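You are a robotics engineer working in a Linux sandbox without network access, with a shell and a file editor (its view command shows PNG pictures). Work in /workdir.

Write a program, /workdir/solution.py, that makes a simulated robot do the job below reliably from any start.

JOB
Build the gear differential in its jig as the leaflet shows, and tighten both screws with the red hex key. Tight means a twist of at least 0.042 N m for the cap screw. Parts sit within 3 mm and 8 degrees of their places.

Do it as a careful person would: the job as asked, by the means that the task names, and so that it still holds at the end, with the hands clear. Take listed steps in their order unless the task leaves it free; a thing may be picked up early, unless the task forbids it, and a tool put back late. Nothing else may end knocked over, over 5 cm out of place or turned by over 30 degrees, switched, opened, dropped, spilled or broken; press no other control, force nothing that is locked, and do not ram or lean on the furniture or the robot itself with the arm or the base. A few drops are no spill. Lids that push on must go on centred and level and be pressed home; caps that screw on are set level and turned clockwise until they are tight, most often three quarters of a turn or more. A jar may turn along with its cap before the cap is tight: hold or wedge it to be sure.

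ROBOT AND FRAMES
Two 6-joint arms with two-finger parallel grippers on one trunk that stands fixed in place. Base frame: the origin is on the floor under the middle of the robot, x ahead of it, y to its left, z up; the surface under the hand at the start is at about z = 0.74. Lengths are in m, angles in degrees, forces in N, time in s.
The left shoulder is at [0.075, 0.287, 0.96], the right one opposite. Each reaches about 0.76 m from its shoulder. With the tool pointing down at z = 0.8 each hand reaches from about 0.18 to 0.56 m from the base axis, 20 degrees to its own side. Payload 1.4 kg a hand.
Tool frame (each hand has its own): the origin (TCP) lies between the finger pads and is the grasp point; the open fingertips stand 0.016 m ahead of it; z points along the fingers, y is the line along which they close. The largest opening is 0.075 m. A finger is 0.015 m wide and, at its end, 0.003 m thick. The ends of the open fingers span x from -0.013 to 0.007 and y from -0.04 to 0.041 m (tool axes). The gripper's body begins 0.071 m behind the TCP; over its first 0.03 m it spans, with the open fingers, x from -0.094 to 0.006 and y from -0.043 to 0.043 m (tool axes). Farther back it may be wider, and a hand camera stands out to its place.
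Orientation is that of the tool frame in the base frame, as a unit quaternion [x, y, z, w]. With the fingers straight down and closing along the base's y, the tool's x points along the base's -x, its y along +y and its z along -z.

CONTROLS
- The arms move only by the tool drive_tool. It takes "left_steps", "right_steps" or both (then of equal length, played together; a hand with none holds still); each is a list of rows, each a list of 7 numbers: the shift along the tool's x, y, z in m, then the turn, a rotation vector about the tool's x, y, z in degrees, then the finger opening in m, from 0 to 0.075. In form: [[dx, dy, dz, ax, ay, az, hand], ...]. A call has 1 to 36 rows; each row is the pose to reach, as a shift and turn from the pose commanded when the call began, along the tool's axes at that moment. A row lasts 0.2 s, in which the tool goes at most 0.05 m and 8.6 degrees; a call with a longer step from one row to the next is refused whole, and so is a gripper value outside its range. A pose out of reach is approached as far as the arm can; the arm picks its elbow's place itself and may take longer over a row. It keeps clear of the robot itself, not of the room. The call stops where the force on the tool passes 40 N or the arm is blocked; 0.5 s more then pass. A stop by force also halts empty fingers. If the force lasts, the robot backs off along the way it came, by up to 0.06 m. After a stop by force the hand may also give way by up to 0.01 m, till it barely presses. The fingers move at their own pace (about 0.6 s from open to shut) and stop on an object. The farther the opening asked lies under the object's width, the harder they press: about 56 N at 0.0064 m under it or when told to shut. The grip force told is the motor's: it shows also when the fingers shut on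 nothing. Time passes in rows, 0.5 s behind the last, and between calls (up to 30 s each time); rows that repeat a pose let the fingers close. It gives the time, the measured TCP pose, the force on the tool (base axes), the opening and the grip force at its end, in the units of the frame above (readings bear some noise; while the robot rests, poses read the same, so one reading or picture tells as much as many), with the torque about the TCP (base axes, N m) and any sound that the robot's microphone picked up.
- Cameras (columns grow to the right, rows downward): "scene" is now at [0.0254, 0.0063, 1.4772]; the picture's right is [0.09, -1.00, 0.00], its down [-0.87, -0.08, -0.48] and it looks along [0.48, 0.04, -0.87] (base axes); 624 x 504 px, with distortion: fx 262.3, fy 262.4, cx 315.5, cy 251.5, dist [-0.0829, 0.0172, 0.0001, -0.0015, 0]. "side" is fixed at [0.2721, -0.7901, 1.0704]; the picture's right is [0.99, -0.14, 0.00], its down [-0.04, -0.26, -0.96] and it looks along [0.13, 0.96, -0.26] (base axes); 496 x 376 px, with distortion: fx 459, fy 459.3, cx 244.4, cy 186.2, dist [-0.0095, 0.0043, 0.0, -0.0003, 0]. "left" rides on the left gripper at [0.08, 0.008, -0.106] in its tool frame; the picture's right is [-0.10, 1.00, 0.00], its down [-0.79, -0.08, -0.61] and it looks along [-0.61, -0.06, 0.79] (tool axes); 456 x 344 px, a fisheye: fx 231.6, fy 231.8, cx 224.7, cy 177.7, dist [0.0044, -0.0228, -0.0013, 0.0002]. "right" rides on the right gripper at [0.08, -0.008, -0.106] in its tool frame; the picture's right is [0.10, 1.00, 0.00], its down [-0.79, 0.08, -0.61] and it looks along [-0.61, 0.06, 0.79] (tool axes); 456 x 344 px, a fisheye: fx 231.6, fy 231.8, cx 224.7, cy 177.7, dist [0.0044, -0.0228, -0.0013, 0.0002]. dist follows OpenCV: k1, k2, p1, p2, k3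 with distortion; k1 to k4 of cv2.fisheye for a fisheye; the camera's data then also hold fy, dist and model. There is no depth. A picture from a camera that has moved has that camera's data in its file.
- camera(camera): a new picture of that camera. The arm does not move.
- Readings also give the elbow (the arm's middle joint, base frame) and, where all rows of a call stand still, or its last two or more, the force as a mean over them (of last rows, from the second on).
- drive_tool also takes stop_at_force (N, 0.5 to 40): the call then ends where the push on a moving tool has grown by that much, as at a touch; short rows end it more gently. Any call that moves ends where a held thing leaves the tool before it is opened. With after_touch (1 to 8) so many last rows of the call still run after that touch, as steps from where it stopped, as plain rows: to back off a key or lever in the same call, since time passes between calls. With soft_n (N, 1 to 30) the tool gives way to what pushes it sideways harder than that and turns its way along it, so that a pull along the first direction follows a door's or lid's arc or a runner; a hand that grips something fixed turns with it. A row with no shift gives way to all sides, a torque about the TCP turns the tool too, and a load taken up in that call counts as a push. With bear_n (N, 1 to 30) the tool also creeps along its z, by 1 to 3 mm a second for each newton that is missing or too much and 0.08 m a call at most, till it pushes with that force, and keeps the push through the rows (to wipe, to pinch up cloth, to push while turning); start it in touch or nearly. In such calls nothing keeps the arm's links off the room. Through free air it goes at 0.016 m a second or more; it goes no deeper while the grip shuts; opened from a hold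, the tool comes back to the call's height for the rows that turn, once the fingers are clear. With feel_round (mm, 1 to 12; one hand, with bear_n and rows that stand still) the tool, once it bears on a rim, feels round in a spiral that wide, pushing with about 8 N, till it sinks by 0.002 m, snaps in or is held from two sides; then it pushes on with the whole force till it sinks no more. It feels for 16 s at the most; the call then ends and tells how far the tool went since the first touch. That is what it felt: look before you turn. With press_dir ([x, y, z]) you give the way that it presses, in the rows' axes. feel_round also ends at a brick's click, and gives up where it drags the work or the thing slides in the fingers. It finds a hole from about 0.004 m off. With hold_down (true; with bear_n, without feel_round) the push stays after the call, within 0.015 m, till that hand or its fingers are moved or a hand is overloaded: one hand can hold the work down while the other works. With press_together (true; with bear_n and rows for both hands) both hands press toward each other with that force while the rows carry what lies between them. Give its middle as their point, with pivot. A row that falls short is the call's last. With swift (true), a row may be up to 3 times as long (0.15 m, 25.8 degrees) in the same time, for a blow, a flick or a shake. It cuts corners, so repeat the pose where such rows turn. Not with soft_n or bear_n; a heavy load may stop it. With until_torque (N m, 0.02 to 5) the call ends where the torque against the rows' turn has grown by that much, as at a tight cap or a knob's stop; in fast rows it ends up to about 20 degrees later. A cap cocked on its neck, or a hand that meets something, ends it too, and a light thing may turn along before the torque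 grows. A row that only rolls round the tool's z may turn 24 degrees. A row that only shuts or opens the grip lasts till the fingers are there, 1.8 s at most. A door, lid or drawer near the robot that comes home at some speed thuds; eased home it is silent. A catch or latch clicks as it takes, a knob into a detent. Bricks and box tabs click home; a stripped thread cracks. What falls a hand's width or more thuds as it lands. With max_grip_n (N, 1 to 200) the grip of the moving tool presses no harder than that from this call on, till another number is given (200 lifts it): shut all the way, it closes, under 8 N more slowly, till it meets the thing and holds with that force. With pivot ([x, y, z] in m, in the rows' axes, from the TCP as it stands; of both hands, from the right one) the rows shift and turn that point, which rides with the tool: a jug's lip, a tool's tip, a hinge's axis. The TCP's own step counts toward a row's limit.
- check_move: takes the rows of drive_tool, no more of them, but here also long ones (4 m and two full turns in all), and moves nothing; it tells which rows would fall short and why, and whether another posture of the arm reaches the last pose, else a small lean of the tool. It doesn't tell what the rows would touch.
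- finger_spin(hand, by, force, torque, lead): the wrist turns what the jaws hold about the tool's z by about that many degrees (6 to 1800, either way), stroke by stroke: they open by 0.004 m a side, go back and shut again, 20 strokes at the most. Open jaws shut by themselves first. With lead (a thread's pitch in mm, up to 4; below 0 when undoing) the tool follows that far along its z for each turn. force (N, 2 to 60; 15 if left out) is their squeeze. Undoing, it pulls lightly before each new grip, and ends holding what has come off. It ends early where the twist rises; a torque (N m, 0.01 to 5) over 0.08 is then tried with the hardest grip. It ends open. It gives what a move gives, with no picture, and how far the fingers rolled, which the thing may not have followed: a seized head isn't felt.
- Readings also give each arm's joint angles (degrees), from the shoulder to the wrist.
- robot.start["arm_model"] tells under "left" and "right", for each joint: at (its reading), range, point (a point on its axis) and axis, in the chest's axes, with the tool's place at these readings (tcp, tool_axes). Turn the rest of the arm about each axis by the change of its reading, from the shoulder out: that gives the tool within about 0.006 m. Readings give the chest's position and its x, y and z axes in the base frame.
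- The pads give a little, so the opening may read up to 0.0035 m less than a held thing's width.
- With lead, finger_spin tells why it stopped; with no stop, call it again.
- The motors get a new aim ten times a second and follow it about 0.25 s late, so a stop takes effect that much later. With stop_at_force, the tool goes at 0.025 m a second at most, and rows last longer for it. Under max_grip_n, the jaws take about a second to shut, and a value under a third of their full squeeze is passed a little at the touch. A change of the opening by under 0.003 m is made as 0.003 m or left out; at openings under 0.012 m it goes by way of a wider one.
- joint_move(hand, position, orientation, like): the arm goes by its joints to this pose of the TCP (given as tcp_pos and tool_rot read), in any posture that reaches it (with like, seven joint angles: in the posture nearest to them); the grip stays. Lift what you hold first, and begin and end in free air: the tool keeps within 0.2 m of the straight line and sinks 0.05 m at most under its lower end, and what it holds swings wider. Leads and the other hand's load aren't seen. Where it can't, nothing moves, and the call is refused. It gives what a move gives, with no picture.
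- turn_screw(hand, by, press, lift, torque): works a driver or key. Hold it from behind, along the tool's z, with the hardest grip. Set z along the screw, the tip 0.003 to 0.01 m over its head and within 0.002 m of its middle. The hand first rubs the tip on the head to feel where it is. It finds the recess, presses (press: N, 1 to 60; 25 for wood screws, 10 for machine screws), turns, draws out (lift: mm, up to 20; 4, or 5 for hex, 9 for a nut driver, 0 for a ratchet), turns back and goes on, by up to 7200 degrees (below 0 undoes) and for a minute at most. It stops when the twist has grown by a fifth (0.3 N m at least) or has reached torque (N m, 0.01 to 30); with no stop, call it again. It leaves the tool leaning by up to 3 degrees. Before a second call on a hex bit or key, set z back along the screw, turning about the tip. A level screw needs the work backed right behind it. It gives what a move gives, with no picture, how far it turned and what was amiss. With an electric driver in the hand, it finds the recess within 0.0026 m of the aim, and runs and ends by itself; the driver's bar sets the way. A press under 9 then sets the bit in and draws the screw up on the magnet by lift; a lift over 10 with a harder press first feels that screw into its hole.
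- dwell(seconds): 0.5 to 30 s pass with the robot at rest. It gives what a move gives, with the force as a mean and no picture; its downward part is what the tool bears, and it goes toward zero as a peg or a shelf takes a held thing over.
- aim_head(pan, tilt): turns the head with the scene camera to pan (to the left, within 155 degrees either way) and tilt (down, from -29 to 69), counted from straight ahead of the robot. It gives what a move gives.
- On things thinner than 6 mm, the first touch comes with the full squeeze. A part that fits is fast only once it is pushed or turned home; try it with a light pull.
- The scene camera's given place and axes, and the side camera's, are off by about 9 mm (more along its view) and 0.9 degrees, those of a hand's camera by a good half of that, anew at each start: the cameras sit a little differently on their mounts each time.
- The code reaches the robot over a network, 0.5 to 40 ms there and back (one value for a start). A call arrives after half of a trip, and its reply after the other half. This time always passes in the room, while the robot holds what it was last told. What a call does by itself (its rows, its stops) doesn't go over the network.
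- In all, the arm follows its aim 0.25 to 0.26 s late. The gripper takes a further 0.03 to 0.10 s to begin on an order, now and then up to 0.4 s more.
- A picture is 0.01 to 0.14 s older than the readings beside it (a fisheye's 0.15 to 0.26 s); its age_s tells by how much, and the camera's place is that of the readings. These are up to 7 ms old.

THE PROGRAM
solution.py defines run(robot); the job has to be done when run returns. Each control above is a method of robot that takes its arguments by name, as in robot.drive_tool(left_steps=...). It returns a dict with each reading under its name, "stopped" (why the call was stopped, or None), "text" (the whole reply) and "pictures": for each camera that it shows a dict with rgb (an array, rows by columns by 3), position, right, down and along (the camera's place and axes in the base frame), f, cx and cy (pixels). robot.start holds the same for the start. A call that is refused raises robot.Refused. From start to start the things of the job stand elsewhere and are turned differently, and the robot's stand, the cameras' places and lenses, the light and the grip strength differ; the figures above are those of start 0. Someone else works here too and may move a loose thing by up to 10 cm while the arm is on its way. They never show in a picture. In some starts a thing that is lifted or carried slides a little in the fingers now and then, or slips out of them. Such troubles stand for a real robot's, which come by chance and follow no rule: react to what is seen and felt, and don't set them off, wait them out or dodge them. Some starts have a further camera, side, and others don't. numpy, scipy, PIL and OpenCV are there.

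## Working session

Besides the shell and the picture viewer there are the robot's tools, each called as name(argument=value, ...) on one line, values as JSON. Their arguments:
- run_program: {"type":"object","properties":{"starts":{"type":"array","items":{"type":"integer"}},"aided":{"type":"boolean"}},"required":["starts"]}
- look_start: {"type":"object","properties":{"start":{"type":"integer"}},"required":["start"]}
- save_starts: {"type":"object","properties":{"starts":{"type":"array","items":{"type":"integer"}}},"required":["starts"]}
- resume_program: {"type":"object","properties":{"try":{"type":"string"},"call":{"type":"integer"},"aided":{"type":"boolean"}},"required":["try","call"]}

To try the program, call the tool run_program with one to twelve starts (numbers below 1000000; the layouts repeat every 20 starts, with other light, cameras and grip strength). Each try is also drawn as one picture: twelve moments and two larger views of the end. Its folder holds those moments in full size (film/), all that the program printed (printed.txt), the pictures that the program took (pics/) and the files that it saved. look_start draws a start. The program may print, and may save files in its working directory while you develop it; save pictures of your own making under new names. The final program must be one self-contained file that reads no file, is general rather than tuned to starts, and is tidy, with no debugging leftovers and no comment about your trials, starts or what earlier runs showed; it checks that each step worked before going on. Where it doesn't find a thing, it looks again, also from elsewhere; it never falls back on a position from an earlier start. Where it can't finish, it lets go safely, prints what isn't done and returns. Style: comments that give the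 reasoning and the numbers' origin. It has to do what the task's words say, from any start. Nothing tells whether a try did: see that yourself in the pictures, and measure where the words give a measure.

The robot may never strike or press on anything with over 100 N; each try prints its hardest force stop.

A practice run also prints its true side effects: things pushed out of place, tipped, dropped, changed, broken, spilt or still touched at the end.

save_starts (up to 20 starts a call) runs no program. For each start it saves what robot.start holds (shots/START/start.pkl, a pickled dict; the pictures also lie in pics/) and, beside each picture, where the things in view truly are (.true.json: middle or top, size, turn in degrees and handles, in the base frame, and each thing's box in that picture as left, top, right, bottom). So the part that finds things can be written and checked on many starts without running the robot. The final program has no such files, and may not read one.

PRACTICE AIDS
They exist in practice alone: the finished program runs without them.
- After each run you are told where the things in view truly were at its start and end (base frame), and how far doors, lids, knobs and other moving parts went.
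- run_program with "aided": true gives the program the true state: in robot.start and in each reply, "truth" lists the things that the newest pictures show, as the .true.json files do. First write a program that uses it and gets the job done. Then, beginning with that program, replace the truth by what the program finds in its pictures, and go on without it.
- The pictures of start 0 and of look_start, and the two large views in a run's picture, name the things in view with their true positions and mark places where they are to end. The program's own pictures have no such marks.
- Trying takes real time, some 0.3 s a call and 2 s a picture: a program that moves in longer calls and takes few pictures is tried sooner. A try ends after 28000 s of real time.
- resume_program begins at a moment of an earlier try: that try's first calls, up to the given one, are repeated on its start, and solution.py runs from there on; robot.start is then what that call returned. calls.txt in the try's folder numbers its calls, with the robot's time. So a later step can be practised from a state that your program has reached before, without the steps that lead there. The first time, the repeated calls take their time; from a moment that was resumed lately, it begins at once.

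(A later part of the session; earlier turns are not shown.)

```bash
cd /workdir && cat src/l_key.py src/m_job.py
```

```text
# ---------------------------------------------------------------------------- tightening

SCREW_RUN = 4.5 * MM  # from the start of its thread to tight
THREAD = 0.7 * MM / (2 * math.pi)  # advance per radian
SOCKET = 2.7 * MM  # its depth
GIVE = 1.2 * MM  # a tip that bears on a head seems to be this much below it
SIXTH = 60 * RAD  # the key fits the socket again after this turn,
PLAY = 9 * RAD  # give or take this
# The wrist gives by a degree for each 0.175 N m, and that lag is read more surely than the torque. This much of
# it, twice running, is four times the twist that is asked for and a third of what the thread bears.
TIGHT = 1.1 * RAD


class Thread:
    """What has been felt of one screw.

    No camera shows its socket, so `odds` tells how likely each of the PLACES is for its middle, against where the
    screw is thought to be, together with each of the PHASES as a heading at which the key fits it.
    """

    PLACES = 0.25 * MM * (np.stack(np.indices((25, 25)), -1) - 12)
    PHASES = np.arange(30) * 2 * RAD

    def __init__(self):
        self.odds = self.near(np.zeros(2), 0.6 * MM) * np.ones(len(self.PHASES))
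        self.top, self.felt = 0, False  # the head's height against its first; whether it has been felt lately
        self.first = None  # the place and heading of the touch that gave that height, until another bears it out
        self.drift = np.zeros(3)  # how far from its aim the key tends to land
        self.turned = 0
        self.lags = []  # (heading, lag) of the turning key; a loose screw leaves only the arm's own friction
        self.strained = 0  # how often in a row the lag has been that of a tight screw
        self.doubted = False

    def run(self):
        """The share of its way that the screw has gone, by the count of its turns."""
        return self.turned * THREAD / SCREW_RUN

    def usual(self, angle):
        near = [lag for at, lag in self.lags if abs(wrap(at - angle)) < 16 * RAD]
        return min(np.median(near), 0.8 * RAD) if len(near) > 2 else 0.3 * RAD

    def near(self, place, width):
        return np.exp(-0.5 * (norm(self.PLACES - place[:2], axis=-1, keepdims=True) / width) ** 2)

    def within(self, place, radius):
        return 1 / (1 + (norm(self.PLACES - place[:2], axis=-1, keepdims=True) / radius) ** 8)

    def middle(self):
        odds = self.blurred(0.6, 0).sum(-1)
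        return np.r_[self.PLACES[np.unravel_index(odds.argmax(), odds.shape)], 0]

    def suits(self, angle):
        return 1 / (1 + (wrap(self.PHASES - angle, SIXTH) / PLAY) ** 6)

    def blurred(self, mm, degrees):
        """The odds after a chance change of that size, with a fiftieth left for anything else."""
        odds = gaussian_filter(self.odds, (4 * mm, 4 * mm, degrees / 2), mode=("constant", "constant", "wrap"))
        anywhere = self.near(np.zeros(2), 1.5 * MM) * np.ones(len(self.PHASES))
        return odds / odds.sum() + 0.02 * anywhere / anywhere.sum()

    def offer(self, ends):
        """The heading and the shift at which the key is likeliest to go in, with a long stroke ahead of it."""
        angles = ends[0] + 4 * RAD - (ends[0] + 4 * RAD - self.PHASES) % SIXTH
        worth = self.blurred(0.6, 4) @ self.suits(self.PHASES[:, None]) * (angles - ends[1] + 1.5 * SIXTH)
        i, j, k = np.unravel_index(worth.argmax(), worth.shape)
        return angles[k], np.r_[self.PLACES[i, j], 0]

    def beside(self, off):
        """Whether the key went down beside the head. Once that is nearly down, the ring lies no deeper than its socket."""
        aside = norm((off - self.middle())[:2]) > 2.8 * MM and self.run() > 0.55
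        return off[2] < (-SOCKET / 2 if aside else -SOCKET - 1.3 * MM)

    def missed(self, off, angle):
        """Takes in that the key stayed on the head. The socket would have taken it from about 0.7 mm off."""
        if self.first and off[2] > 0.6 * SOCKET:
            # So the touch that gave the head's height had been in the socket.
            self.odds, self.first = self.blurred(0.5, 4) * self.near(self.first[0], 0.35 * MM) * self.suits(self.first[1]), None
        self.odds = self.blurred(0.1, 0) * (1 - 0.85 * self.near(off, 0.6 * MM) * self.suits(angle))
        self.odds *= 0.1 + self.within(off, 3.4 * MM)
        self.top += off[2] * (0.9 if off[2] > 0 else 0.25)

    def fell(self, aim, off):
        """Takes in that the key went down beside the head, which is 6 mm wide."""
        self.odds = self.blurred(0.1, 0) * (1.2 - self.within(aim, 1.7 * MM)) * (1.2 - self.within(off, 3.3 * MM))

    def entered(self, off, angle, creep):
        """Takes in that the key went in, and that its tip is from now on thought to be farther by `creep`."""
        odds = self.blurred(0.1, 0) * self.near(off, 0.35 * MM) * self.suits(angle)
        self.odds = np.roll(odds, np.rint(creep[:2] / (0.25 * MM)).astype(int), (0, 1))
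        self.top, self.first = self.top + 0.3 * (off[2] + SOCKET), None

    def followed(self, start, end, inside):
        """Takes in a stroke. A loose screw mostly goes with the key as it sat; else it trails by the play."""
        odds = np.roll(self.blurred(0.2, 2 if inside else 60), round((end - start) / self.PHASES[1]), -1)
        trailing = np.exp(-0.5 * (wrap(self.PHASES - end - PLAY, SIXTH) / (3 * RAD)) ** 2)
        self.odds = 0.79 * odds + odds.sum(-1, keepdims=True) * (0.15 * trailing / trailing.sum() + 0.06 / len(trailing))


class Tightener(Fitter):
    """Works the screws with the key: strokes, with the key lifted out and turned back between them."""

    def __init__(self, robot):
        super().__init__(robot)
        self.threads = {name: Thread() for name in SCREWS}
        self.planned = {}  # the stroke on each screw that the key was taken for
        self.creeping = 0  # how far each stroke turns the key between the pads

    def head(self, name):
        """The top of a screw, as far as it has been run down."""
        return apply(self.seat(name), SHAPES["screw"].hi * Z) + self.threads[name].top * Z

    def sweep(self, hand, grip, name, margin, careful=False):
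        """The headings (start, end) of the longest stroke of whole sixths that a hand can make on a screw, or None."""
        top, fine = self.head(name), []
        for angle in np.arange(0, 360, 5) * RAD:
            low, high = (hand.joints_for(frame(top + up * Z, rz(angle)) @ grip, margin) for up in (-0.005, 0.008))
            fine.append(low is not None and high is not None and abs(low[4]) < 70 * RAD
                        and min(low[2], high[2]) - hand.chain.crank > SHAKY + margin / 2
                        and (not careful or self.room(hand, low, None, None, ("key", "left", "right"), 0.007) > 0.005))
        count, first = max((len(list(itertools.takewhile(bool, (fine * 2)[i:i + 72]))), i) for i in range(72))
        middle, half = (first + (count - 1) / 2) * 5 * RAD - RAD, (count - 2) // 12 * SIXTH / 2
        return (middle + half, middle - half) if half > 0 else None

    def key_hand(self):
        return self.world.grips["key"][0] if "key" in self.world.grips else None

    def berth(self, hand, grip, taken):
        """The best way to put the key back that was `taken` at a pose: its cost, and its turn as a fold of its seat.

        The pictures can't tell the handle's ends apart, so the seat may be counted from the other one.
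        """
        ways, half = [], 0.5 * (math.cos(heading(taken) - heading(self.seat("key"))) < 0)
        for twist in (0, 15, -15):
            T = lifted(self.seat("key", half + twist / 360), self.fits["key"].drop) @ grip
            ways.append((self.strain(hand, lifted(T, 0.028), T, lifted(T, 0.045)) + abs(twist) / 30, half + twist / 360))
        return min(ways)

    def fetch_key(self):
        """Takes the key with the lean that gives the longest strokes on both screws. Returns the hand."""
        key, rated = self.study("key"), {}
        if "key" not in self.fits:
            board = self.things["flange board"]
            self.fits["key"] = Fit(board.name, spot(*KEY_TUBE, 7.9) @ frame(R=rz(heading(key.T) - heading(board.T))), 1, [35.5], 10)
        if key.T[2, 2] < 0.7:
            self.put_in("key")
            key = self.study("key")

        def lengths(hand, grip):
            """The strokes on both screws, then those with a wider margin and the key a little askew."""
            way = hand, *grip[2, :3].round(3)
            if way not in rated:
                rated[way] = [-np.diff(self.sweep(hand, grip @ frame(R=ry(askew * RAD)), name, margin * RAD) or (0, 0))[0]
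                              for askew, margin in ((0, 5), (-4, 8), (4, 8)) for name in SCREWS]
            return rated[way]

        def uses(hand, grip):
            twist = wrap(math.atan2(-grip[0, 1], grip[1, 1]), math.pi)
            square = frame(R=rz(-twist)) @ grip
            cost, fold = self.berth(hand, square, key.T)
            if cost < math.inf and all(lengths(hand, square)[:2]):
                cost += 3 * abs(twist) + sum(1.5 / max(length, 0.5) for length in lengths(hand, square))
                yield cost, lifted(self.seat("key", fold), self.fits["key"].drop) @ square @ inv(grip)

        plans = [plan for plan in (self.plan(key, hold, uses) for hold in (HOLDS["key"], TWISTED_KEY)) if plan]
        if not plans:
            raise Trouble("no grip on the key reaches the screws")
        plan = min(plans, key=lambda plan: plan.cost)
        self.planned, self.creeping = dict(zip(SCREWS, lengths(plan.hand, plan.grip))), 0
        print("strokes", np.round(np.array(lengths(plan.hand, plan.grip)) / RAD), [round(p.cost, 1) for p in plans], plan.hold is TWISTED_KEY)  #dev
        self.take(key, plan)
        return plan.hand

    def return_key(self):
        hand = self.key_hand()
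        if hand:
            hand.alarm = CREPT
            self.insert(hand, "key", self.berth(hand, inv(self.load(hand)[1]), self.homes["key"])[1])
            self.inspect(hand, "key")
        else:
            self.put_in("key")

    def keyed(self, hand, tip, angle):
        """The tool's pose with the key upright, at that heading and with its tip at that point."""
        return frame(tip, rz(angle)) @ inv(self.load(hand)[1])

    def swing(self, hand, tip, angle, ends):
        """Takes the key round to a heading between the `ends` of its stroke, with its tip at that point."""
        middle = np.mean(ends)
        angles = np.linspace(middle + wrap(heading(self.things["key"].T) - middle), angle, 30)
        *way, goal = (self.keyed(hand, tip, between) for between in angles)
        # After a slide in the fingers, the present heading may be out of reach for an upright key.
        way = itertools.dropwhile(lambda T: hand.joints_for(T, 1.5 * RAD) is None, way)
        hand.glide(hand.follow([*way, goal]), 0.04)

    def gauge(self, hand, name):
        """Measures the key in the fingers, over a screw, and returns the ends of the stroke that it allows.

        The other hand sees it from the side only, so it is shown to it at two headings.
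        """
        def ends():
            found = self.sweep(hand, inv(self.load(hand)[1]), name, 4.5 * RAD, True)
            if not found or found[0] - found[1] < min(2 * SIXTH, self.planned[name] - SIXTH) - RAD:
                self.return_key()
                raise Trouble(f"the key, as it sat in the fingers, had no room to turn the {name}")
            return found

        tip, stroke = self.head(name) + 0.009 * Z, ends()
        low, high = (self.keyed(hand, tip + up * Z, np.mean(stroke)) for up in (0, 0.025))
        if norm(self.things["key"].T[:3, 3] - tip) > 0.03:
            self.park(self.other(hand))
            self.travel(hand, low if hand.joints_for(high, SHAKY / 4) is None else high)
            self.watch(hand)
            hand.slide(self.keyed(hand, tip, np.mean(stroke)), 0.01)
        else:
            self.swing(hand, tip, np.mean(stroke), stroke)
        self.observe(hand, tip + 0.03 * Z)
        stroke = ends()
        self.swing(hand, tip, stroke[0], stroke)
        self.observe(hand, tip + 0.03 * Z, 0.1)
        print("sweep", name, hand.name, np.round(np.array(stroke) / RAD))  #dev
        return stroke

    def feel(self, hand, name, shift, angle, ends, height):
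        """Sets the key down on a screw, off its middle by `shift`, from `height` over it.

        Returns where its tip then is against the head, and its heading, unless it has slid in the fingers.
        The readings miss how the arm gives under a push, by 1 to 2 mm, so a picture has to tell.
        """
        key, thread, world = self.things["key"], self.threads[name], self.world
        self.swing(hand, self.head(name) + shift + (height + 0.003) * Z, angle, ends)
        self.watch(hand)
        if hand.unsure:
            return None, None
        aim = self.head(name) + shift - thread.drift
        self.hover(hand, self.keyed(hand, aim, angle), np.zeros(3), np.r_[0.25 * MM, 0.25 * MM, 0.8 * MM, RAD, RAD, 2 * RAD], height)
        over = key.T[:3, 3] - aim  #dev
        hand.touch_down(key.T[:3, 3], key.T[2, 3] - aim[2] + 1.8 * MM, 3, 2)
        read = key.T[:3, 3] - self.head(name)  #dev
        before = world.state()
        world.shake(hand, 0.25)
        self.unsettle(0.2)
        view = self.look(hand)
        off, facing = key.T[:3, 3] - self.head(name), heading(key.T)
        world.restore(before)
        self.watch(hand, view=view)
        print(" feel %4.0f %4.0f" % (angle / RAD, (angle + wrap(facing - angle)) / RAD), "top %.1f" % (thread.top * 1e3), "shift", (shift * 1e3).round(1), "hover", (over * 1e3).round(1), "read", (read * 1e3).round(1), "off", (off * 1e3).round(1), "drift", (thread.drift * 1e3).round(1))  #dev
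        return off, facing

    def creep(self, hand, off=None):
        """Allows for the key's turning between the pads, and returns the tip's way.

        Each stroke turns it there by up to 0.6 mm at the tip, too little to show on the handle. So half of how far
        it seems `off` the screw in its socket, along the handle, is put down to that, and a sixth to the rate of
        it; without `off`, the key is moved on by one stroke's worth.
        """
        key, axis = self.things["key"], hand.tool()[:3, 1]
        pivot, angle = apply(key.T, hand.hold.point), self.creeping
        way = np.cross(axis, key.T[:3, 3] - pivot)
        if off is not None:
            angle = -0.5 * (off[:2] @ way[:2]) / (way @ way)
            self.creeping = np.clip(self.creeping + angle / 3, -0.5 * RAD, 0.5 * RAD)
        key.T = frame(pivot, rot(angle * axis)) @ frame(-pivot) @ key.T
        self.world.grips["key"] = hand, inv(hand.tool()) @ key.T
        if off is not None: print("   creep", (angle * way * 1e3).round(2), "rate %.2f" % (self.creeping * 86))  #dev
        return angle * way

    def draw(self, hand, name, clear=0.002):
        """Lifts the key straight off a screw."""
        clear += self.head(name)[2]
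        for _ in range(3):
            if self.things["key"].T[2, 3] < clear:
                hand.slide(lifted(hand.tool(), clear + 0.0025 - self.things["key"].T[2, 3]), 0.004, False)

    def lag(self, hand, angle):
        """How far the key is short of a heading.

        A tip that is held to one side also turns the wrist, but not about the line from the tip to the wrist.
        """
        key = self.things["key"]
        line = apply(hand.tool(), -hand.chain.tip) - key.T[:3, 3]
        return rotvec(key.T[:3, :3] @ rz(-angle)) @ line / line[2]

    def stroke(self, hand, name, off, angle, end):
        """Turns the key, in the socket at `off` from the head, from one heading to another or until the screw is tight.

        Returns whether it stayed in the socket.
        """
        key, thread = self.things["key"], self.threads[name]
        start, depth = heading(key.T), key.T[2, 3] - self.head(name)[2]
        step, inside, lags = SIXTH / 2, True, []
        while inside and thread.strained < 2 and angle > end + RAD:
            step = angle - end if angle - step < end + 8 * RAD else step
            tip = np.r_[(self.head(name) + off)[:2], key.T[2, 3]]
            hand.press_round(self.keyed(hand, tip, angle), tip, 0, -step, 4)
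            angle, thread.turned, thread.top = angle - step, thread.turned + step, thread.top - THREAD * step
            moved = key.T[:3, 3] - self.head(name) - np.r_[off[:2], depth]
            # The arm's errors change by up to 5 mm along a stroke.
            inside = abs(moved[2] - 0.3 * MM) < 1.9 * MM and norm(moved[:2]) < 8 * MM
            lags.append((angle, self.lag(hand, angle)))
            # A screw that can't be down yet has to resist twice as hard to count as tight.
            excess = (lags[-1][1] - thread.usual(angle)) / (1 if thread.run() > 0.7 else 2)
            thread.strained = thread.strained + 1 if excess > TIGHT else 0
            step = 12 * RAD if excess > TIGHT / 2 else SIXTH / 2
            print("    %4.0f" % (angle / RAD), (moved * 1e3).round(1), "lag %.2f ex %.2f" % (lags[-1][1] / RAD, excess / RAD), "in" * int(inside), hand.force, hand.torque)  #dev
        thread.lags += lags
        thread.followed(start, heading(key.T), inside)
        # The twist is taken off before the key is drawn, or it would lift the case with it.
        back = 2 * RAD + 3 * np.clip(self.lag(hand, angle), 0, 2.5 * RAD) + PLAY * (thread.strained > 0)
        hand.press_round(hand.tool(), key.T[:3, 3], 0, back, 0)
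        self.unsettle(0.2 if thread.strained == 0 else 1.5)
        return inside

    def release(self, hand, name):
        """Draws the key from a tight screw, at first by less than the case sits in the jig, as it may stick there."""
        key, world = self.things["key"], self.world
        for wiggle in (6, -12, 15, 0):
            self.draw(hand, name, 0.004)
            view, before = self.picture(hand), world.state()
            view.last = {}  #dev
            self.steady(hand, view, [self.things[mark] for mark in MARKS])
            view.own = hand.body()[:1]
            score, ring, _ = self.appraise(self.things["ring"], [view])
            stuck = score > 0.3 and ring.centre()[2] > self.things["ring"].centre()[2] + 2.4 * MM
            world.restore(before)
            if not stuck:
                return
            print("   STUCK")  #dev
            hand.touch_down(key.T[:3, 3], key.T[2, 3] - self.head(name)[2] + SOCKET, 3)
            hand.press_round(hand.tool(), key.T[:3, 3], 0, wiggle * RAD, 1)
            hand.stir(key.T[:3, 3], 1.5, 0)
        raise Trouble(f"the key sticks in the {name}")

    def tighten(self, name):
        """Runs a screw down until it is tight.

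        Nothing shows whether the key is in the socket but its height, so it first feels for the rim of the head.
        """
        hand, thread = self.key_hand() or self.fetch_key(), self.threads[name]
        thread.strained = misses = patience = 0
        most = max(thread.run(), 0.85) + 0.25
        while thread.strained < 2:
            if misses > 36 or thread.run() > most:
                raise Trouble(f"the {name} does not get tight")
            if hand.unsure or patience <= 0:
                ends, patience = self.gauge(hand, name), 10
                thread.odds, thread.felt = thread.blurred(0.5, 1), False
            angle, shift = thread.offer(ends)
            if not thread.felt:
                thread.top = -GIVE - min(thread.run(), 1) * SCREW_RUN
                shift = thread.middle() + 1.6 * MM * unit((self.head(name) - self.things["ring"].centre()) * [1, 1, 0])
            off, facing = self.feel(hand, name, shift, angle, ends, 2.8 * MM if thread.felt else 5 * MM)
            misses, patience = misses + 1, patience - 1
            if hand.unsure:
                patience = 0
            elif thread.beside(off):
                thread.fell(shift, off)
                patience -= 2
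            elif not thread.felt:
                thread.top, thread.felt, thread.first = thread.top + off[2], True, (off, facing)
            elif off[2] > -SOCKET / 2:
                thread.missed(off, facing)
                thread.drift[:2] = (thread.drift + 0.25 * (off - shift).clip(-MM, MM))[:2].clip(-MM, MM)
            else:
                creep = self.creep(hand, off)
                thread.entered(off, facing, creep)
                inside = self.stroke(hand, name, off + creep, angle, ends[1] - 2 * RAD)
                misses, patience = (0, 7) if inside else (misses, 0)
                self.creep(hand)
            if thread.strained < 2:
                self.draw(hand, name)
            print("   misses %d run %.2f" % (misses, thread.run()))  #dev
            dev_screw(self, name)  #dev
        self.release(hand, name)
        hand.withdraw(lifted(hand.tool(), 0.025))
        if thread.run() < 0.7 and not thread.doubted:
            thread.doubted = True
            raise Trouble(f"the {name} binds while it stands high")
        self.things[name].T = lifted(self.things[name].T, -SCREW_RUN)


# ---------------------------------------------------------------------------- the whole job

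ATTEMPTS = 6  # at each step


class Builder(Tightener):
    """Takes the leaflet's steps in their order, and each again after a mishap."""

    def steps(self):
        names = list(FITS)
        return ([(name, self.put_in, name) for name in names[:8]] + [(name + " tight", self.tighten, name) for name in SCREWS]
                + [("key back", self.return_key)] + [(name, self.put_in, name) for name in names[8:]])

    def recover(self):
        """After a mishap: forgets what is lost, gets the hands clear, and puts down what is held but the key."""
        for hand in self.hands:
            thing = self.world.held(hand)
            if thing and not hand.hold.has(hand.opening):
                self.last_seen[thing.name] = thing.centre()
                self.world.forget(thing.name)
                hand.grip(hand.hold.eased)
            if not hand.exact:
                hand.resync()
            if hand.tool()[2, 3] < 0.93:
                hand.withdraw(lifted(hand.tool(), 0.04) if self.world.held(hand) else backed(hand.tool(), 0.04))
        self.unsettle()
        for hand in self.hands:
            if self.world.held(hand) and hand is not self.key_hand():
                self.put_aside(hand)

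    def attempt(self, step, *arguments):
        self.tried = []
        for count in range(ATTEMPTS):
            try:
                if count:
                    self.recover()
                return step(*arguments)
            except Trouble as trouble:
                if isinstance(trouble, Spoilt) or count == ATTEMPTS - 1:
                    raise
                self.stand += 0.008 * isinstance(trouble, TooNear)
                print(f"{trouble}; trying again")

    def build(self):
        if self.table is None:
            self.attempt(self.take_stock)
            dev_mark(self, "stock")  #dev
        for title, *step in self.steps():
            if title not in self.done:
                self.attempt(*step)
                self.done.append(title)
                dev_mark(self, title)  #dev

    def tidy(self):
        """Leaves nothing in the hands and takes them clear, as far as each of these steps can be done."""
        def stow_key(way):
            if self.key_hand():
                self.recover()
                way()

        self.deadline = self.world.time + 200
        steps = [self.recover, lambda: stow_key(self.return_key), lambda: stow_key(lambda: self.put_aside(self.key_hand()))]
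        for step in steps + [lambda: self.park(self.left), lambda: self.park(self.right)]:
            try:
                step()
            except Trouble as trouble:
                print(trouble)


def run(robot):
    builder = Builder(robot)
    try:
        builder.build()
    except Trouble as trouble:
        print(f"Stopped, as {trouble}. Not done:", ", ".join(step[0] for step in builder.steps() if step[0] not in builder.done))
    builder.tidy()
```

```bash
cd /workdir && cat src/g_cell.py; cat src/dev.py; cat exp42.py
```

```text
# ---------------------------------------------------------------------------- the work place

KIND = {"jig": "jig", "gear board": "gear board", "flange board": "flange board", "case": "case", "lower sun": "sun",
        "cross": "cross", "upper sun": "sun", "gasket": "gasket", "ring": "ring", "first screw": "screw",
        "second screw": "screw", "key": "key", "bearing": "bearing", "cup": "cup"}
MARKS = ("jig", "gear board", "flange board")
SCREWS = ("first screw", "second screw")
FIRM = 0.42  # share of its edges that a thing must show for a picture to be steadied by it
LIMB = 0.045  # half the thickness of an arm's links
# The robot won't be sent within x = 0.167, z = 0.86 of its own stand; commands lead the tool by another 12 mm.
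STAND = np.array([0.178, 0.875])
PATIENCE = 3000  # seconds after which the job is given up; without mishaps it takes about 2200


def pointing(p, roll=0.0, pitch=0.0, side=0.0):
    """A tool frame at p with the fingers down, rolled about the vertical, then leaned (degrees)."""
    return frame(p, rz(roll * RAD) @ rx(side * RAD) @ ry((180 - pitch) * RAD))


def bearing(origin, point):
    """The direction of one point from another, in degrees."""
    return math.atan2(*(point - origin)[1::-1]) / RAD


def apart(a, b, far=0.04):
    """The gap between two things; gaps over `far` are given as `far`."""
    if norm(a.centre() - b.centre()) > a.shape.radius + b.shape.radius + far:
        return far
    for one, other in ((a, b), (b, a)):
        pts = apply(inv(other.T) @ one.T, one.shape.skin)
        pts = pts[((pts > other.shape.lo - far) & (pts < other.shape.hi + far)).all(1)]
        if len(pts):
            far = min(far, other.shape.distance(pts).min())
    return far


def mean(scores):
    return sum(scores.values()) / max(1, len(scores))


def lowest(thing):
    return (thing.shape.skin @ thing.T[2, :3]).min() + thing.T[2, 3]


class Cell:
    """Both hands in their surroundings: looking, and getting about without touching anything."""

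    def __init__(self, robot):
        self.robot, self.rng, self.walls = robot, np.random.default_rng(0), []
        self.left, self.right = self.hands = Hand(robot, "left"), Hand(robot, "right")
        self.world = self.left.world = self.right.world = World(self.hands, KIND)
        self.things = self.world.things
        self.stand, self.deadline = STAND.copy(), PATIENCE
        self.firm = list(MARKS)  # things whose places can be trusted to steady a picture

    def other(self, hand):
        return self.left if hand is self.right else self.right

    def picture(self, hand):
        if self.world.time > self.deadline:
            raise Spoilt("it takes too long")
        view = View(self.robot.camera(camera=hand.name)["pictures"][hand.name])
        view.T = hand.tool() @ hand.eye()
        # The gripper's rails hide all below a third of a focal length; the lens's circle ends at 0.98.
        y, x = np.indices(view.free.shape)
        view.free[(y > view.c[1] + 0.3 * view.f[1]) | (np.hypot(x - view.c[0], y - view.c[1]) > 0.96 * view.f[0])] = 0
        view.balance()
        return view

    def steady(self, hand, view, firm):
        """Finds a picture's camera by firm things. Returns the share of its edges that each visible one shows."""
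        view.T, scores = hand.tool() @ hand.eye(), {}
        if self.world.orient(hand, view, firm):
            for thing in firm:
                self.world.last = None  #dev
                scores[thing.name] = self.world.measure(hand, view, thing, FIRM)
                view.last[thing.name] = self.world.last  #dev
        return {name: score for name, score in scores.items() if score is not None}

    def look(self, hand, *wanted):
        """Takes a picture, finds its camera by the firm things, then measures the wanted ones. Returns the view."""
        view, world = self.picture(hand), self.world
        eye = world.slot[hand.name].start + 12
        if world.P.diagonal()[eye:eye + 3].max() > (0.6 * MM) ** 2 and not world.held(hand):
            world.measure(hand, view, hand.body()[0], 0.4)
        away = {self.things[name]: norm(self.things[name].centre() - view.T[:3, 3]) for name in self.firm}
        firm = [t for t in away if t not in wanted and (t.name in MARKS or away[t] < 0.26)]
        firm.sort(key=lambda t: away[t] / math.sqrt(t.shape.radius))
        view.last = {}  #dev
        before, scores = world.state(), self.steady(hand, view, firm)
        # A poor match may mean that the arm is farther off than was thought, so it gets a wider search.
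        if mean(scores) < 0.55:
            first = world.state()
            world.restore(before)
            world.shake(hand)
            wider = self.steady(hand, view, firm)
            print("   relocate", scores and round(mean(scores), 2), round(mean(wider), 2))  #dev
            if mean(wider) > max(FIRM, mean(scores) + 0.1):
                scores = wider
            else:
                world.restore(first)
        view.scores, view.steady = scores, max(scores.values(), default=0) >= FIRM
        # The boards lie loose, so one that fails to match where the jig does may have been pushed.
        for board in (t for t in firm if scores.get(t.name, 1) < 0.25 and t.name in MARKS and scores.get("jig", 0) > 0.55):
            before = world.state()
            world.loosen(board, spread([10, 10, 0], [0, 0, 5]))
            if (world.measure(hand, view, board, 0.6) or 0) < 0.6:
                world.restore(before)
            else: print("   BOARD MOVED", board.name, world.last[0] * SC)  #dev
        for thing in wanted:
            world.last = None  #dev
            scores[thing.name] = world.measure(hand, view, thing, 0.28 if view.steady else 0.5)
            view.last[thing.name] = world.last  #dev
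        view.T, view.own, view.cache = hand.tool() @ hand.eye(), world.scene(hand)[len(self.things):], {}
        dev_look(self, hand, view, wanted)  #dev
        return view

    def limbs(self, hand, q):
        pts = hand.chain.links(q + hand.bend(q, hand.fix))[1]
        pts[0] = pts[0] - 0.16 * Z  # the shoulder stands on a post
        return np.concatenate([np.linspace(pts[i], pts[i + 1], n) for i, n in ((0, 4), (1, 6), (2, 6), (3, 2))])

    def room(self, hand, q, fingers=None, load=None, skip=(), far=0.04):
        """The least gap between the arm at the joints q, with `load` (a thing and its grip), and all else."""
        T, other = hand.tool(q), self.other(hand)
        own = hand.body(T, fingers) + ([load[0].at(T @ load[1])] if load else [])
        rest = [t for t in self.things.values() if t.name not in skip and t.name != own[-1].name] + self.walls
        if "flange board" in self.things and "key" not in self.things:
            rest.append(Thing("key", KEY_ROOM, self.things["flange board"].T))
        limbs = self.limbs(hand, q)
        far = min([far] + [lowest(t) - TABLE for t in own] + [t.distance(limbs).min() - LIMB for t in self.walls]
                  + [(t.distance(limbs[:7]) - 0.012 * (np.arange(7) < 4)).min() - LIMB for t in own])
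        if T[0, 3] < 0.4:
            out = min((apply(t.T, t.shape.skin)[:, ::2] - self.stand).max(1).min() for t in hand.body(hand.chain.fk(q), fingers))
            far = far if out > 0 else min(far, out)
        if other.name not in skip:
            theirs, body = self.limbs(other, other.q), other.body()
            # The robot refuses to come near itself, so the arms keep a further 15 mm apart.
            far = min([far + 0.015, norm(limbs[:, None] - theirs, axis=2).min() - 2 * LIMB]
                      + [t.distance(limbs).min() - LIMB for t in body] + [t.distance(theirs).min() - LIMB for t in own]
                      + [apart(a, b, far + 0.015) for a in own for b in body]) - 0.015
        for a in own:
            for b in rest:
                far = apart(a, b, far)
        return far

    def load(self, hand):
        thing = self.world.held(hand)
        return thing and (thing, self.world.grips[thing.name][1])

    def raised(self, hand, q, height):
        """Joints for the pose at q lifted by `height`, drawn in toward the shoulder as far as the reach needs."""
        T = hand.tool(q)
        inward = unit((hand.chain.base - T[:3, 3]) * [1, 1, 0])
        tries = (hand.joints_for(lifted(T, height * (Z + k * inward)), 1.5 * RAD) for k in (0, 0.25, 0.5, 1))
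        return next((found for found in tries if found is not None), None)

    def route(self, hand, goal):
        """A joint path to the joints `goal` that keeps 25 mm from everything, or as much as its ends allow; or None.

        It also keeps 60 mm over the table, above any part that is not where it was last seen.
        """
        load = self.load(hand)
        fingers = None if load else finger_shape(max(hand.opening, hand.jaws))
        ends = [min(0.025, self.room(hand, q, fingers, load)) for q in (hand.q, goal)]
        places = [hand.tool(q)[:3, 3] for q in (hand.q, goal)]
        ceiling = TABLE + 0.06 + max(0.016, places[0][2] - lowest(load[0]) if load else 0)

        def spare(corners, least):
            worst, path = 1.0, []
            for a, b in zip(corners, corners[1:]):
                path += list(np.linspace(a, b, 2 + int(np.abs(b - a) @ [1, 1, 1, 0.6, 0.6, 0.4] / (3 * RAD)))[1:])
            for i in self.rng.permutation(len(path)):
                p = hand.tool(path[i])[:3, 3]
                need = min([0.025] + [end - 0.003 + 0.25 * norm(p - place) for end, place in zip(ends, places)])
                height = min([ceiling] + [place[2] - 0.003 + 0.5 * norm((p - place)[:2]) for place in places])
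                worst = min(worst, self.room(hand, path[i], fingers, load, far=0.026) - need, (p[2] - height) / 3)
                if worst < least:
                    break
            return worst, path

        best = -1.0, None
        heights = [(0, 0), (0.04, 0), (0, 0.04), (0.04, 0.04), (0.08, 0.04), (0.04, 0.08), (0.09, 0.09), (0.14, 0.14)]
        for i, (up, down) in enumerate(heights + list(self.rng.uniform(0, 0.14, (40, 2)))):
            corners = [hand.q, self.raised(hand, hand.q, up), self.raised(hand, goal, down), goal]
            if i >= len(heights):
                corners.insert(2, hand.joints_for(pointing(self.rng.uniform([0.2, -0.15, 0.92], [0.42, 0.15, 1.05])
                                                           + hand.chain.base[1] * Y, self.rng.uniform(-60, 60))))
            best = max(best, spare([q for q in corners if q is not None], best[0]), key=lambda found: found[0])
            if best[0] >= 0:
                break
        if best[0] < 0: print("route", hand.name, i, round(best[0] * 1e3, 1), np.round(ends, 3))  #dev
        return best[1] if best[0] > -0.012 else None

    def travel(self, hand, goal, must=True):
        """Takes the hand through free air to the true pose `goal`. Returns whether there was a way."""
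        if not hand.exact:
            hand.resync()
        path = self.route(hand, hand.follow([goal])[0])
        if path:
            hand.glide(path, 0.03 if self.world.held(hand) else 0.04)
        elif must:
            raise Trouble(f"the {hand.name} arm has no free way")
        return bool(path)

    def park(self, hand):
        place = pointing([0.25, math.copysign(0.42, hand.chain.base[1]), 0.98])
        if norm(hand.tool()[:3, 3] - place[:3, 3]) > 0.04:
            self.travel(hand, place)

    def behold(self, hand, point, course, slope, distance, *wanted, across=0.0):
        """Looks at `point` from about that distance, along a ray of about that course and slope from the vertical.

        The point comes to lie 22 degrees above the picture's middle, clear of the fingers; `across` is the tangent
        of an angle by which it, and the ray, go to the side. Returns the view in a list, which is empty if there is
        no such view or its camera's place stays unknown.
        """
        eye = hand.eye()
        ray = eye[:3, :3] @ unit([across, -0.4, 1])
        changes = itertools.product(range(-120, 121, 20), range(-30, 31, 10), (0, 0.025, 0.05, 0.09), (0, -20, 20))
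        blocks = [t for t in [*self.things.values(), *self.other(hand).body()] if t.distance(point) > 0.025]
        refusals = 0
        for turn, lean, farther, side in sorted(changes, key=lambda c: norm(np.array(c) / [40, 15, 0.03, 15])):
            T = pointing(point, course + turn, slope + lean - 15, side) @ frame(-eye[:3, 3] - ray * (distance + farther))
            q, camera = hand.joints_for(T, 6 * RAD), apply(T, eye[:3, 3])
            if (q is not None and refusals < 3 and q[3] > 0
                    and self.room(hand, q, SHAPES["open"], self.load(hand), far=0.025) >= 0.025
                    and trace(blocks, camera, unit(point - camera)[None])[0][0] > distance + farther - 0.03):
                hand.jaws = hand.jaws if self.world.held(hand) else 0.075
                self.dbg = turn, lean, farther, side, (q / RAD).round()  #dev
                if not self.travel(hand, T, False):
                    refusals += 1
                    continue
                view = self.look(hand, *wanted)
                return [view] if view.steady else []
        return []
import pickle as _pk, time as _tm, os as _os, io as _io
np.set_printoptions(precision=3,suppress=True,linewidth=170)
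SC=np.array([1e3,1e3,1e3,57.3,57.3,57.3])
_out=None
def print(*a,**k):
    global _out
    import builtins,sys
    if __name__=='lib' or __name__=='__main__' and 'robot_link' not in sys.argv[0]: return builtins.print(*a,**k)
    if _out is None: _out=open('out.txt','w')
    builtins.print(*a,file=_out,flush=True)
class Rec:
    """dev only: logs calls"""
    def __init__(s,robot):
        s.r=robot;s.start=robot.start;s.Refused=robot.Refused;s.f=open('log.pkl','wb');s.n=0;s.tag=None;s.truth={};s.t=0
        s.put('start',{},robot.start)
    def put(s,name,k,r):
        r=dict(r);s.t=r.get('t',s.t)
        if r.get('truth'):
            s.last_truth=r['truth']
            for n in {t['name'] for t in r['truth']}:
                new=[t for t in r['truth'] if t['name']==n]
                old=[o for o in s.truth.get(n,[]) if all(norm(np.array(o['centre'])-t['centre'])>.006 for t in new)]
                s.truth[n]=(new+old)[:2 if n in('sun gear','cap screw') else 1]
        if r.get('pictures'): r['pictures']={c:{**p,'rgb':cv2.imencode('.png',p['rgb'])[1]} for c,p in r['pictures'].items() if c=='scene' or name=='start'}
        _pk.dump((name,k,r,s.tag),s.f);s.f.flush()
    def __getattr__(s,name):
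        def f(**k):
            try: r=getattr(s.r,name)(**k)
            except s.Refused as e:
                print('REFUSED',name,e);raise
            s.n+=1;s.put(name,k,r)
            if name in('finger_spin','turn_screw') or r.get('stopped') or 'bear_n' in k or 'sound' in r.get('text','') or 'out of reach' in r.get('text',''):
                print('  [%d %s] %s | %s'%(s.n,name,(r.get('stopped') or '')[:110],' ; '.join(l for l in r['text'].split('\n') if not l.startswith(('left_','right_','chest','head pan','stopped','t:','truth')))[:200]))
            return r
        return f
def load_log(d):
    L=[];f=open(d+'/log.pkl','rb')
    while True:
        try: e=_pk.load(f)
        except EOFError: break
        for p in (e[2].get('pictures') or {}).values(): p['rgb']=cv2.imdecode(p['rgb'],1)
        L.append(e)
    return L
def rpose(r,h): return frame(r[h+'_tcp_pos'],Rotation.from_quat(r[h+'_tool_rot']).as_matrix())
def down(p,yaw=0,pitch=0,side=0): return frame(p,rz(yaw*RAD)@rx(side*RAD)@ry((180-pitch)*RAD))
class _P(_pk.Pickler):
    def persistent_id(s,o):
        if isinstance(o,type) and globals().get(o.__name__) is o and o.__module__ not in('builtins',) and not o.__module__.startswith(('scipy','numpy')): return 'c:'+o.__name__
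        if isinstance(o,Rec): return 'robot'
        if isinstance(o,Shape):
            for k,v in SHAPES.items():
                if v is o: return 's:'+k
    def reducer_override(s,o):
        if type(o).__name__ in globals() and globals()[type(o).__name__] is type(o) and hasattr(o,'__dict__') and not type(o).__module__.startswith(('scipy','numpy')):
            d=dict(o.__dict__)
            if 'cache' in d: d['cache']={}
            return (_blank_proxy,(type(o),),d)
        return NotImplemented
import copyreg as _cr
_blank_proxy=object.__new__
def dev_dump(o,f): _P(open(f,'wb')).dump(o)
def dev_load(f,robot=None):
    class U(_pk.Unpickler):
        def persistent_load(s,p): return robot if p=='robot' else SHAPES[p[2:]] if p[0]=='s' else globals()[p[2:]]
    return U(open(f,'rb')).load()
_t0=_tm.time()
def dev_mark(cell,name):
    cell.ncalls=cell.robot.n;cell.seen_truth=cell.robot.truth
    dev_dump(cell,'cp_%s.pkl'%name.replace(' ','_'))
    import resource
    print('=== CHECKPOINT',name,'call',cell.robot.n,'t',cell.robot.t,'real %.0f cpu %.0f MB %d'%(_tm.time()-_t0,_tm.process_time(),resource.getrusage(0).ru_maxrss/1024))
def dev_resume(robot,run,name):
    c=dev_load('/workdir/runs/%s/cp_%s.pkl'%(run,name.replace(' ','_')),robot);robot.n=c.ncalls;robot.truth=c.seen_truth
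    return c
def dev_look(cell,hand,view,wanted):
    n=cell.robot.n;o=[]
    for k,v in view.scores.items():
        if v is None: continue
        f=view.last[k] or (np.zeros(6),0,0);o.append('%s %.2f'%(k,v)+(' %s v%.1f m%.0f'%((f[0]*SC).round(1),f[1],f[2]) if any(t.name==k for t in wanted) or f[2]>25 else ''))
    print(' look',n,hand.name,'|'.join(o),'' if view.steady else 'UNSTEADY')
    _os.makedirs('v',exist_ok=True);held=cell.world.held(hand)
    dev_dump((view,[t.at(t.T.copy()) for t in cell.things.values()],[t.name for t in wanted]+([held.name] if held else []),hand.tool()),'v/%04d.pkl'%n)
TRUE_NAME={'key':'red hex key','case':'differential case','gasket':'gasket','bearing':'hub bearing','ring':'ring gear','cross':'planet cross','sun':'sun gear','cup':'drive cup','screw':'cap screw'}
def dev_off(cell):
    j=cell.robot.truth.get('differential jig');J=cell.things['jig'].T
    if not j: return np.eye(4)
    return frame([*j[0]['centre'][:2],TABLE],rz((j[0]['yaw']+90)*RAD))@inv(J)
def dev_thing(cell,name,tag):
    t=cell.things[name];T=dev_off(cell)@t.T;c=apply(T,t.shape.mid);ts=cell.robot.truth.get(TRUE_NAME[KIND[name]],[])
    o='  THING %s %s %s tilt %.0f yaw %.0f'%(name,tag,(c*1e3).round(1),math.acos(np.clip(T[2,2],-1,1))/RAD,math.atan2(T[1,0],T[0,0])/RAD)
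    if ts:
        u=min(ts,key=lambda u:norm(u['centre']-c));d=(u['centre']-c)*1e3
        o+=' | truth %s tilt %d yaw %d'%(d.round(1),u['tilt'],u['yaw'])+' BAD'*int(norm(d)>3.5 or abs(u['tilt']-math.acos(np.clip(T[2,2],-1,1))/RAD)>6)
    print(o)
def dev_plan(thing,found):
    cost,hand,hold,grip,opening,place=found
    print("plan",thing.name,hand.name,round(cost,2),(hand.joints_for(thing.T@grip,0)/RAD).round(0),(hand.joints_for(place@grip,0)/RAD).round(0),round(opening,3),"bend %.0f %.0f"%tuple((hand.joints_for(T@grip,0)[2]-hand.chain.crank)/RAD for T in (thing.T,place)),"lean %.0f"%(math.acos(min(1,abs(grip[2,2])))/RAD),(apply(inv(grip),hold.point)*1e3).round(1),'to',(place[:3,3]*1e3).round(),'tilt %.0f'%hold.tilt(place))
def dev_screw(cell,name):
    p=cell.head(name);o=[t for t in getattr(cell.robot,'last_truth',[]) if t['name']=='red hex key' or t['name']=='cap screw' and norm(np.array(t['centre'][:2])-apply(dev_off(cell),p)[:2])<.01]
    if o: print('    truth',[(t['name'][:3],t['centre'][2],t['yaw'],t['tilt']) for t in o])
_steps0=Builder.steps
def _steps(self): return [s for s in _steps0(self) if s[0]!='first screw tight']
Builder.steps=_steps
_run=run
def run(robot):
    import traceback
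    try: _run(Rec(robot))
    except SystemError: pass
    except Exception: print(traceback.format_exc());raise
_put=Rec.put
def _put2(s,name,k,r):
    _put(s,name,k,r)
    if s.t>2250: print('DEV ABORT');raise SystemError('too long')
Rec.put=_put2
_att=Builder.attempt
def _attempt(self,step,*a):
    try: return _att(self,step,*a)
    except Trouble as t:
        if isinstance(t,Spoilt) or not (a and a[0] in SCREWS+('bearing',)): raise
        print('SKIPPED',a,t);self.recover()
        if a[0] not in self.things: self.world.put(Thing(a[0],SHAPES[KIND[a[0]]],self.seat(a[0])),spread(1,1))
Builder.attempt=_attempt
```

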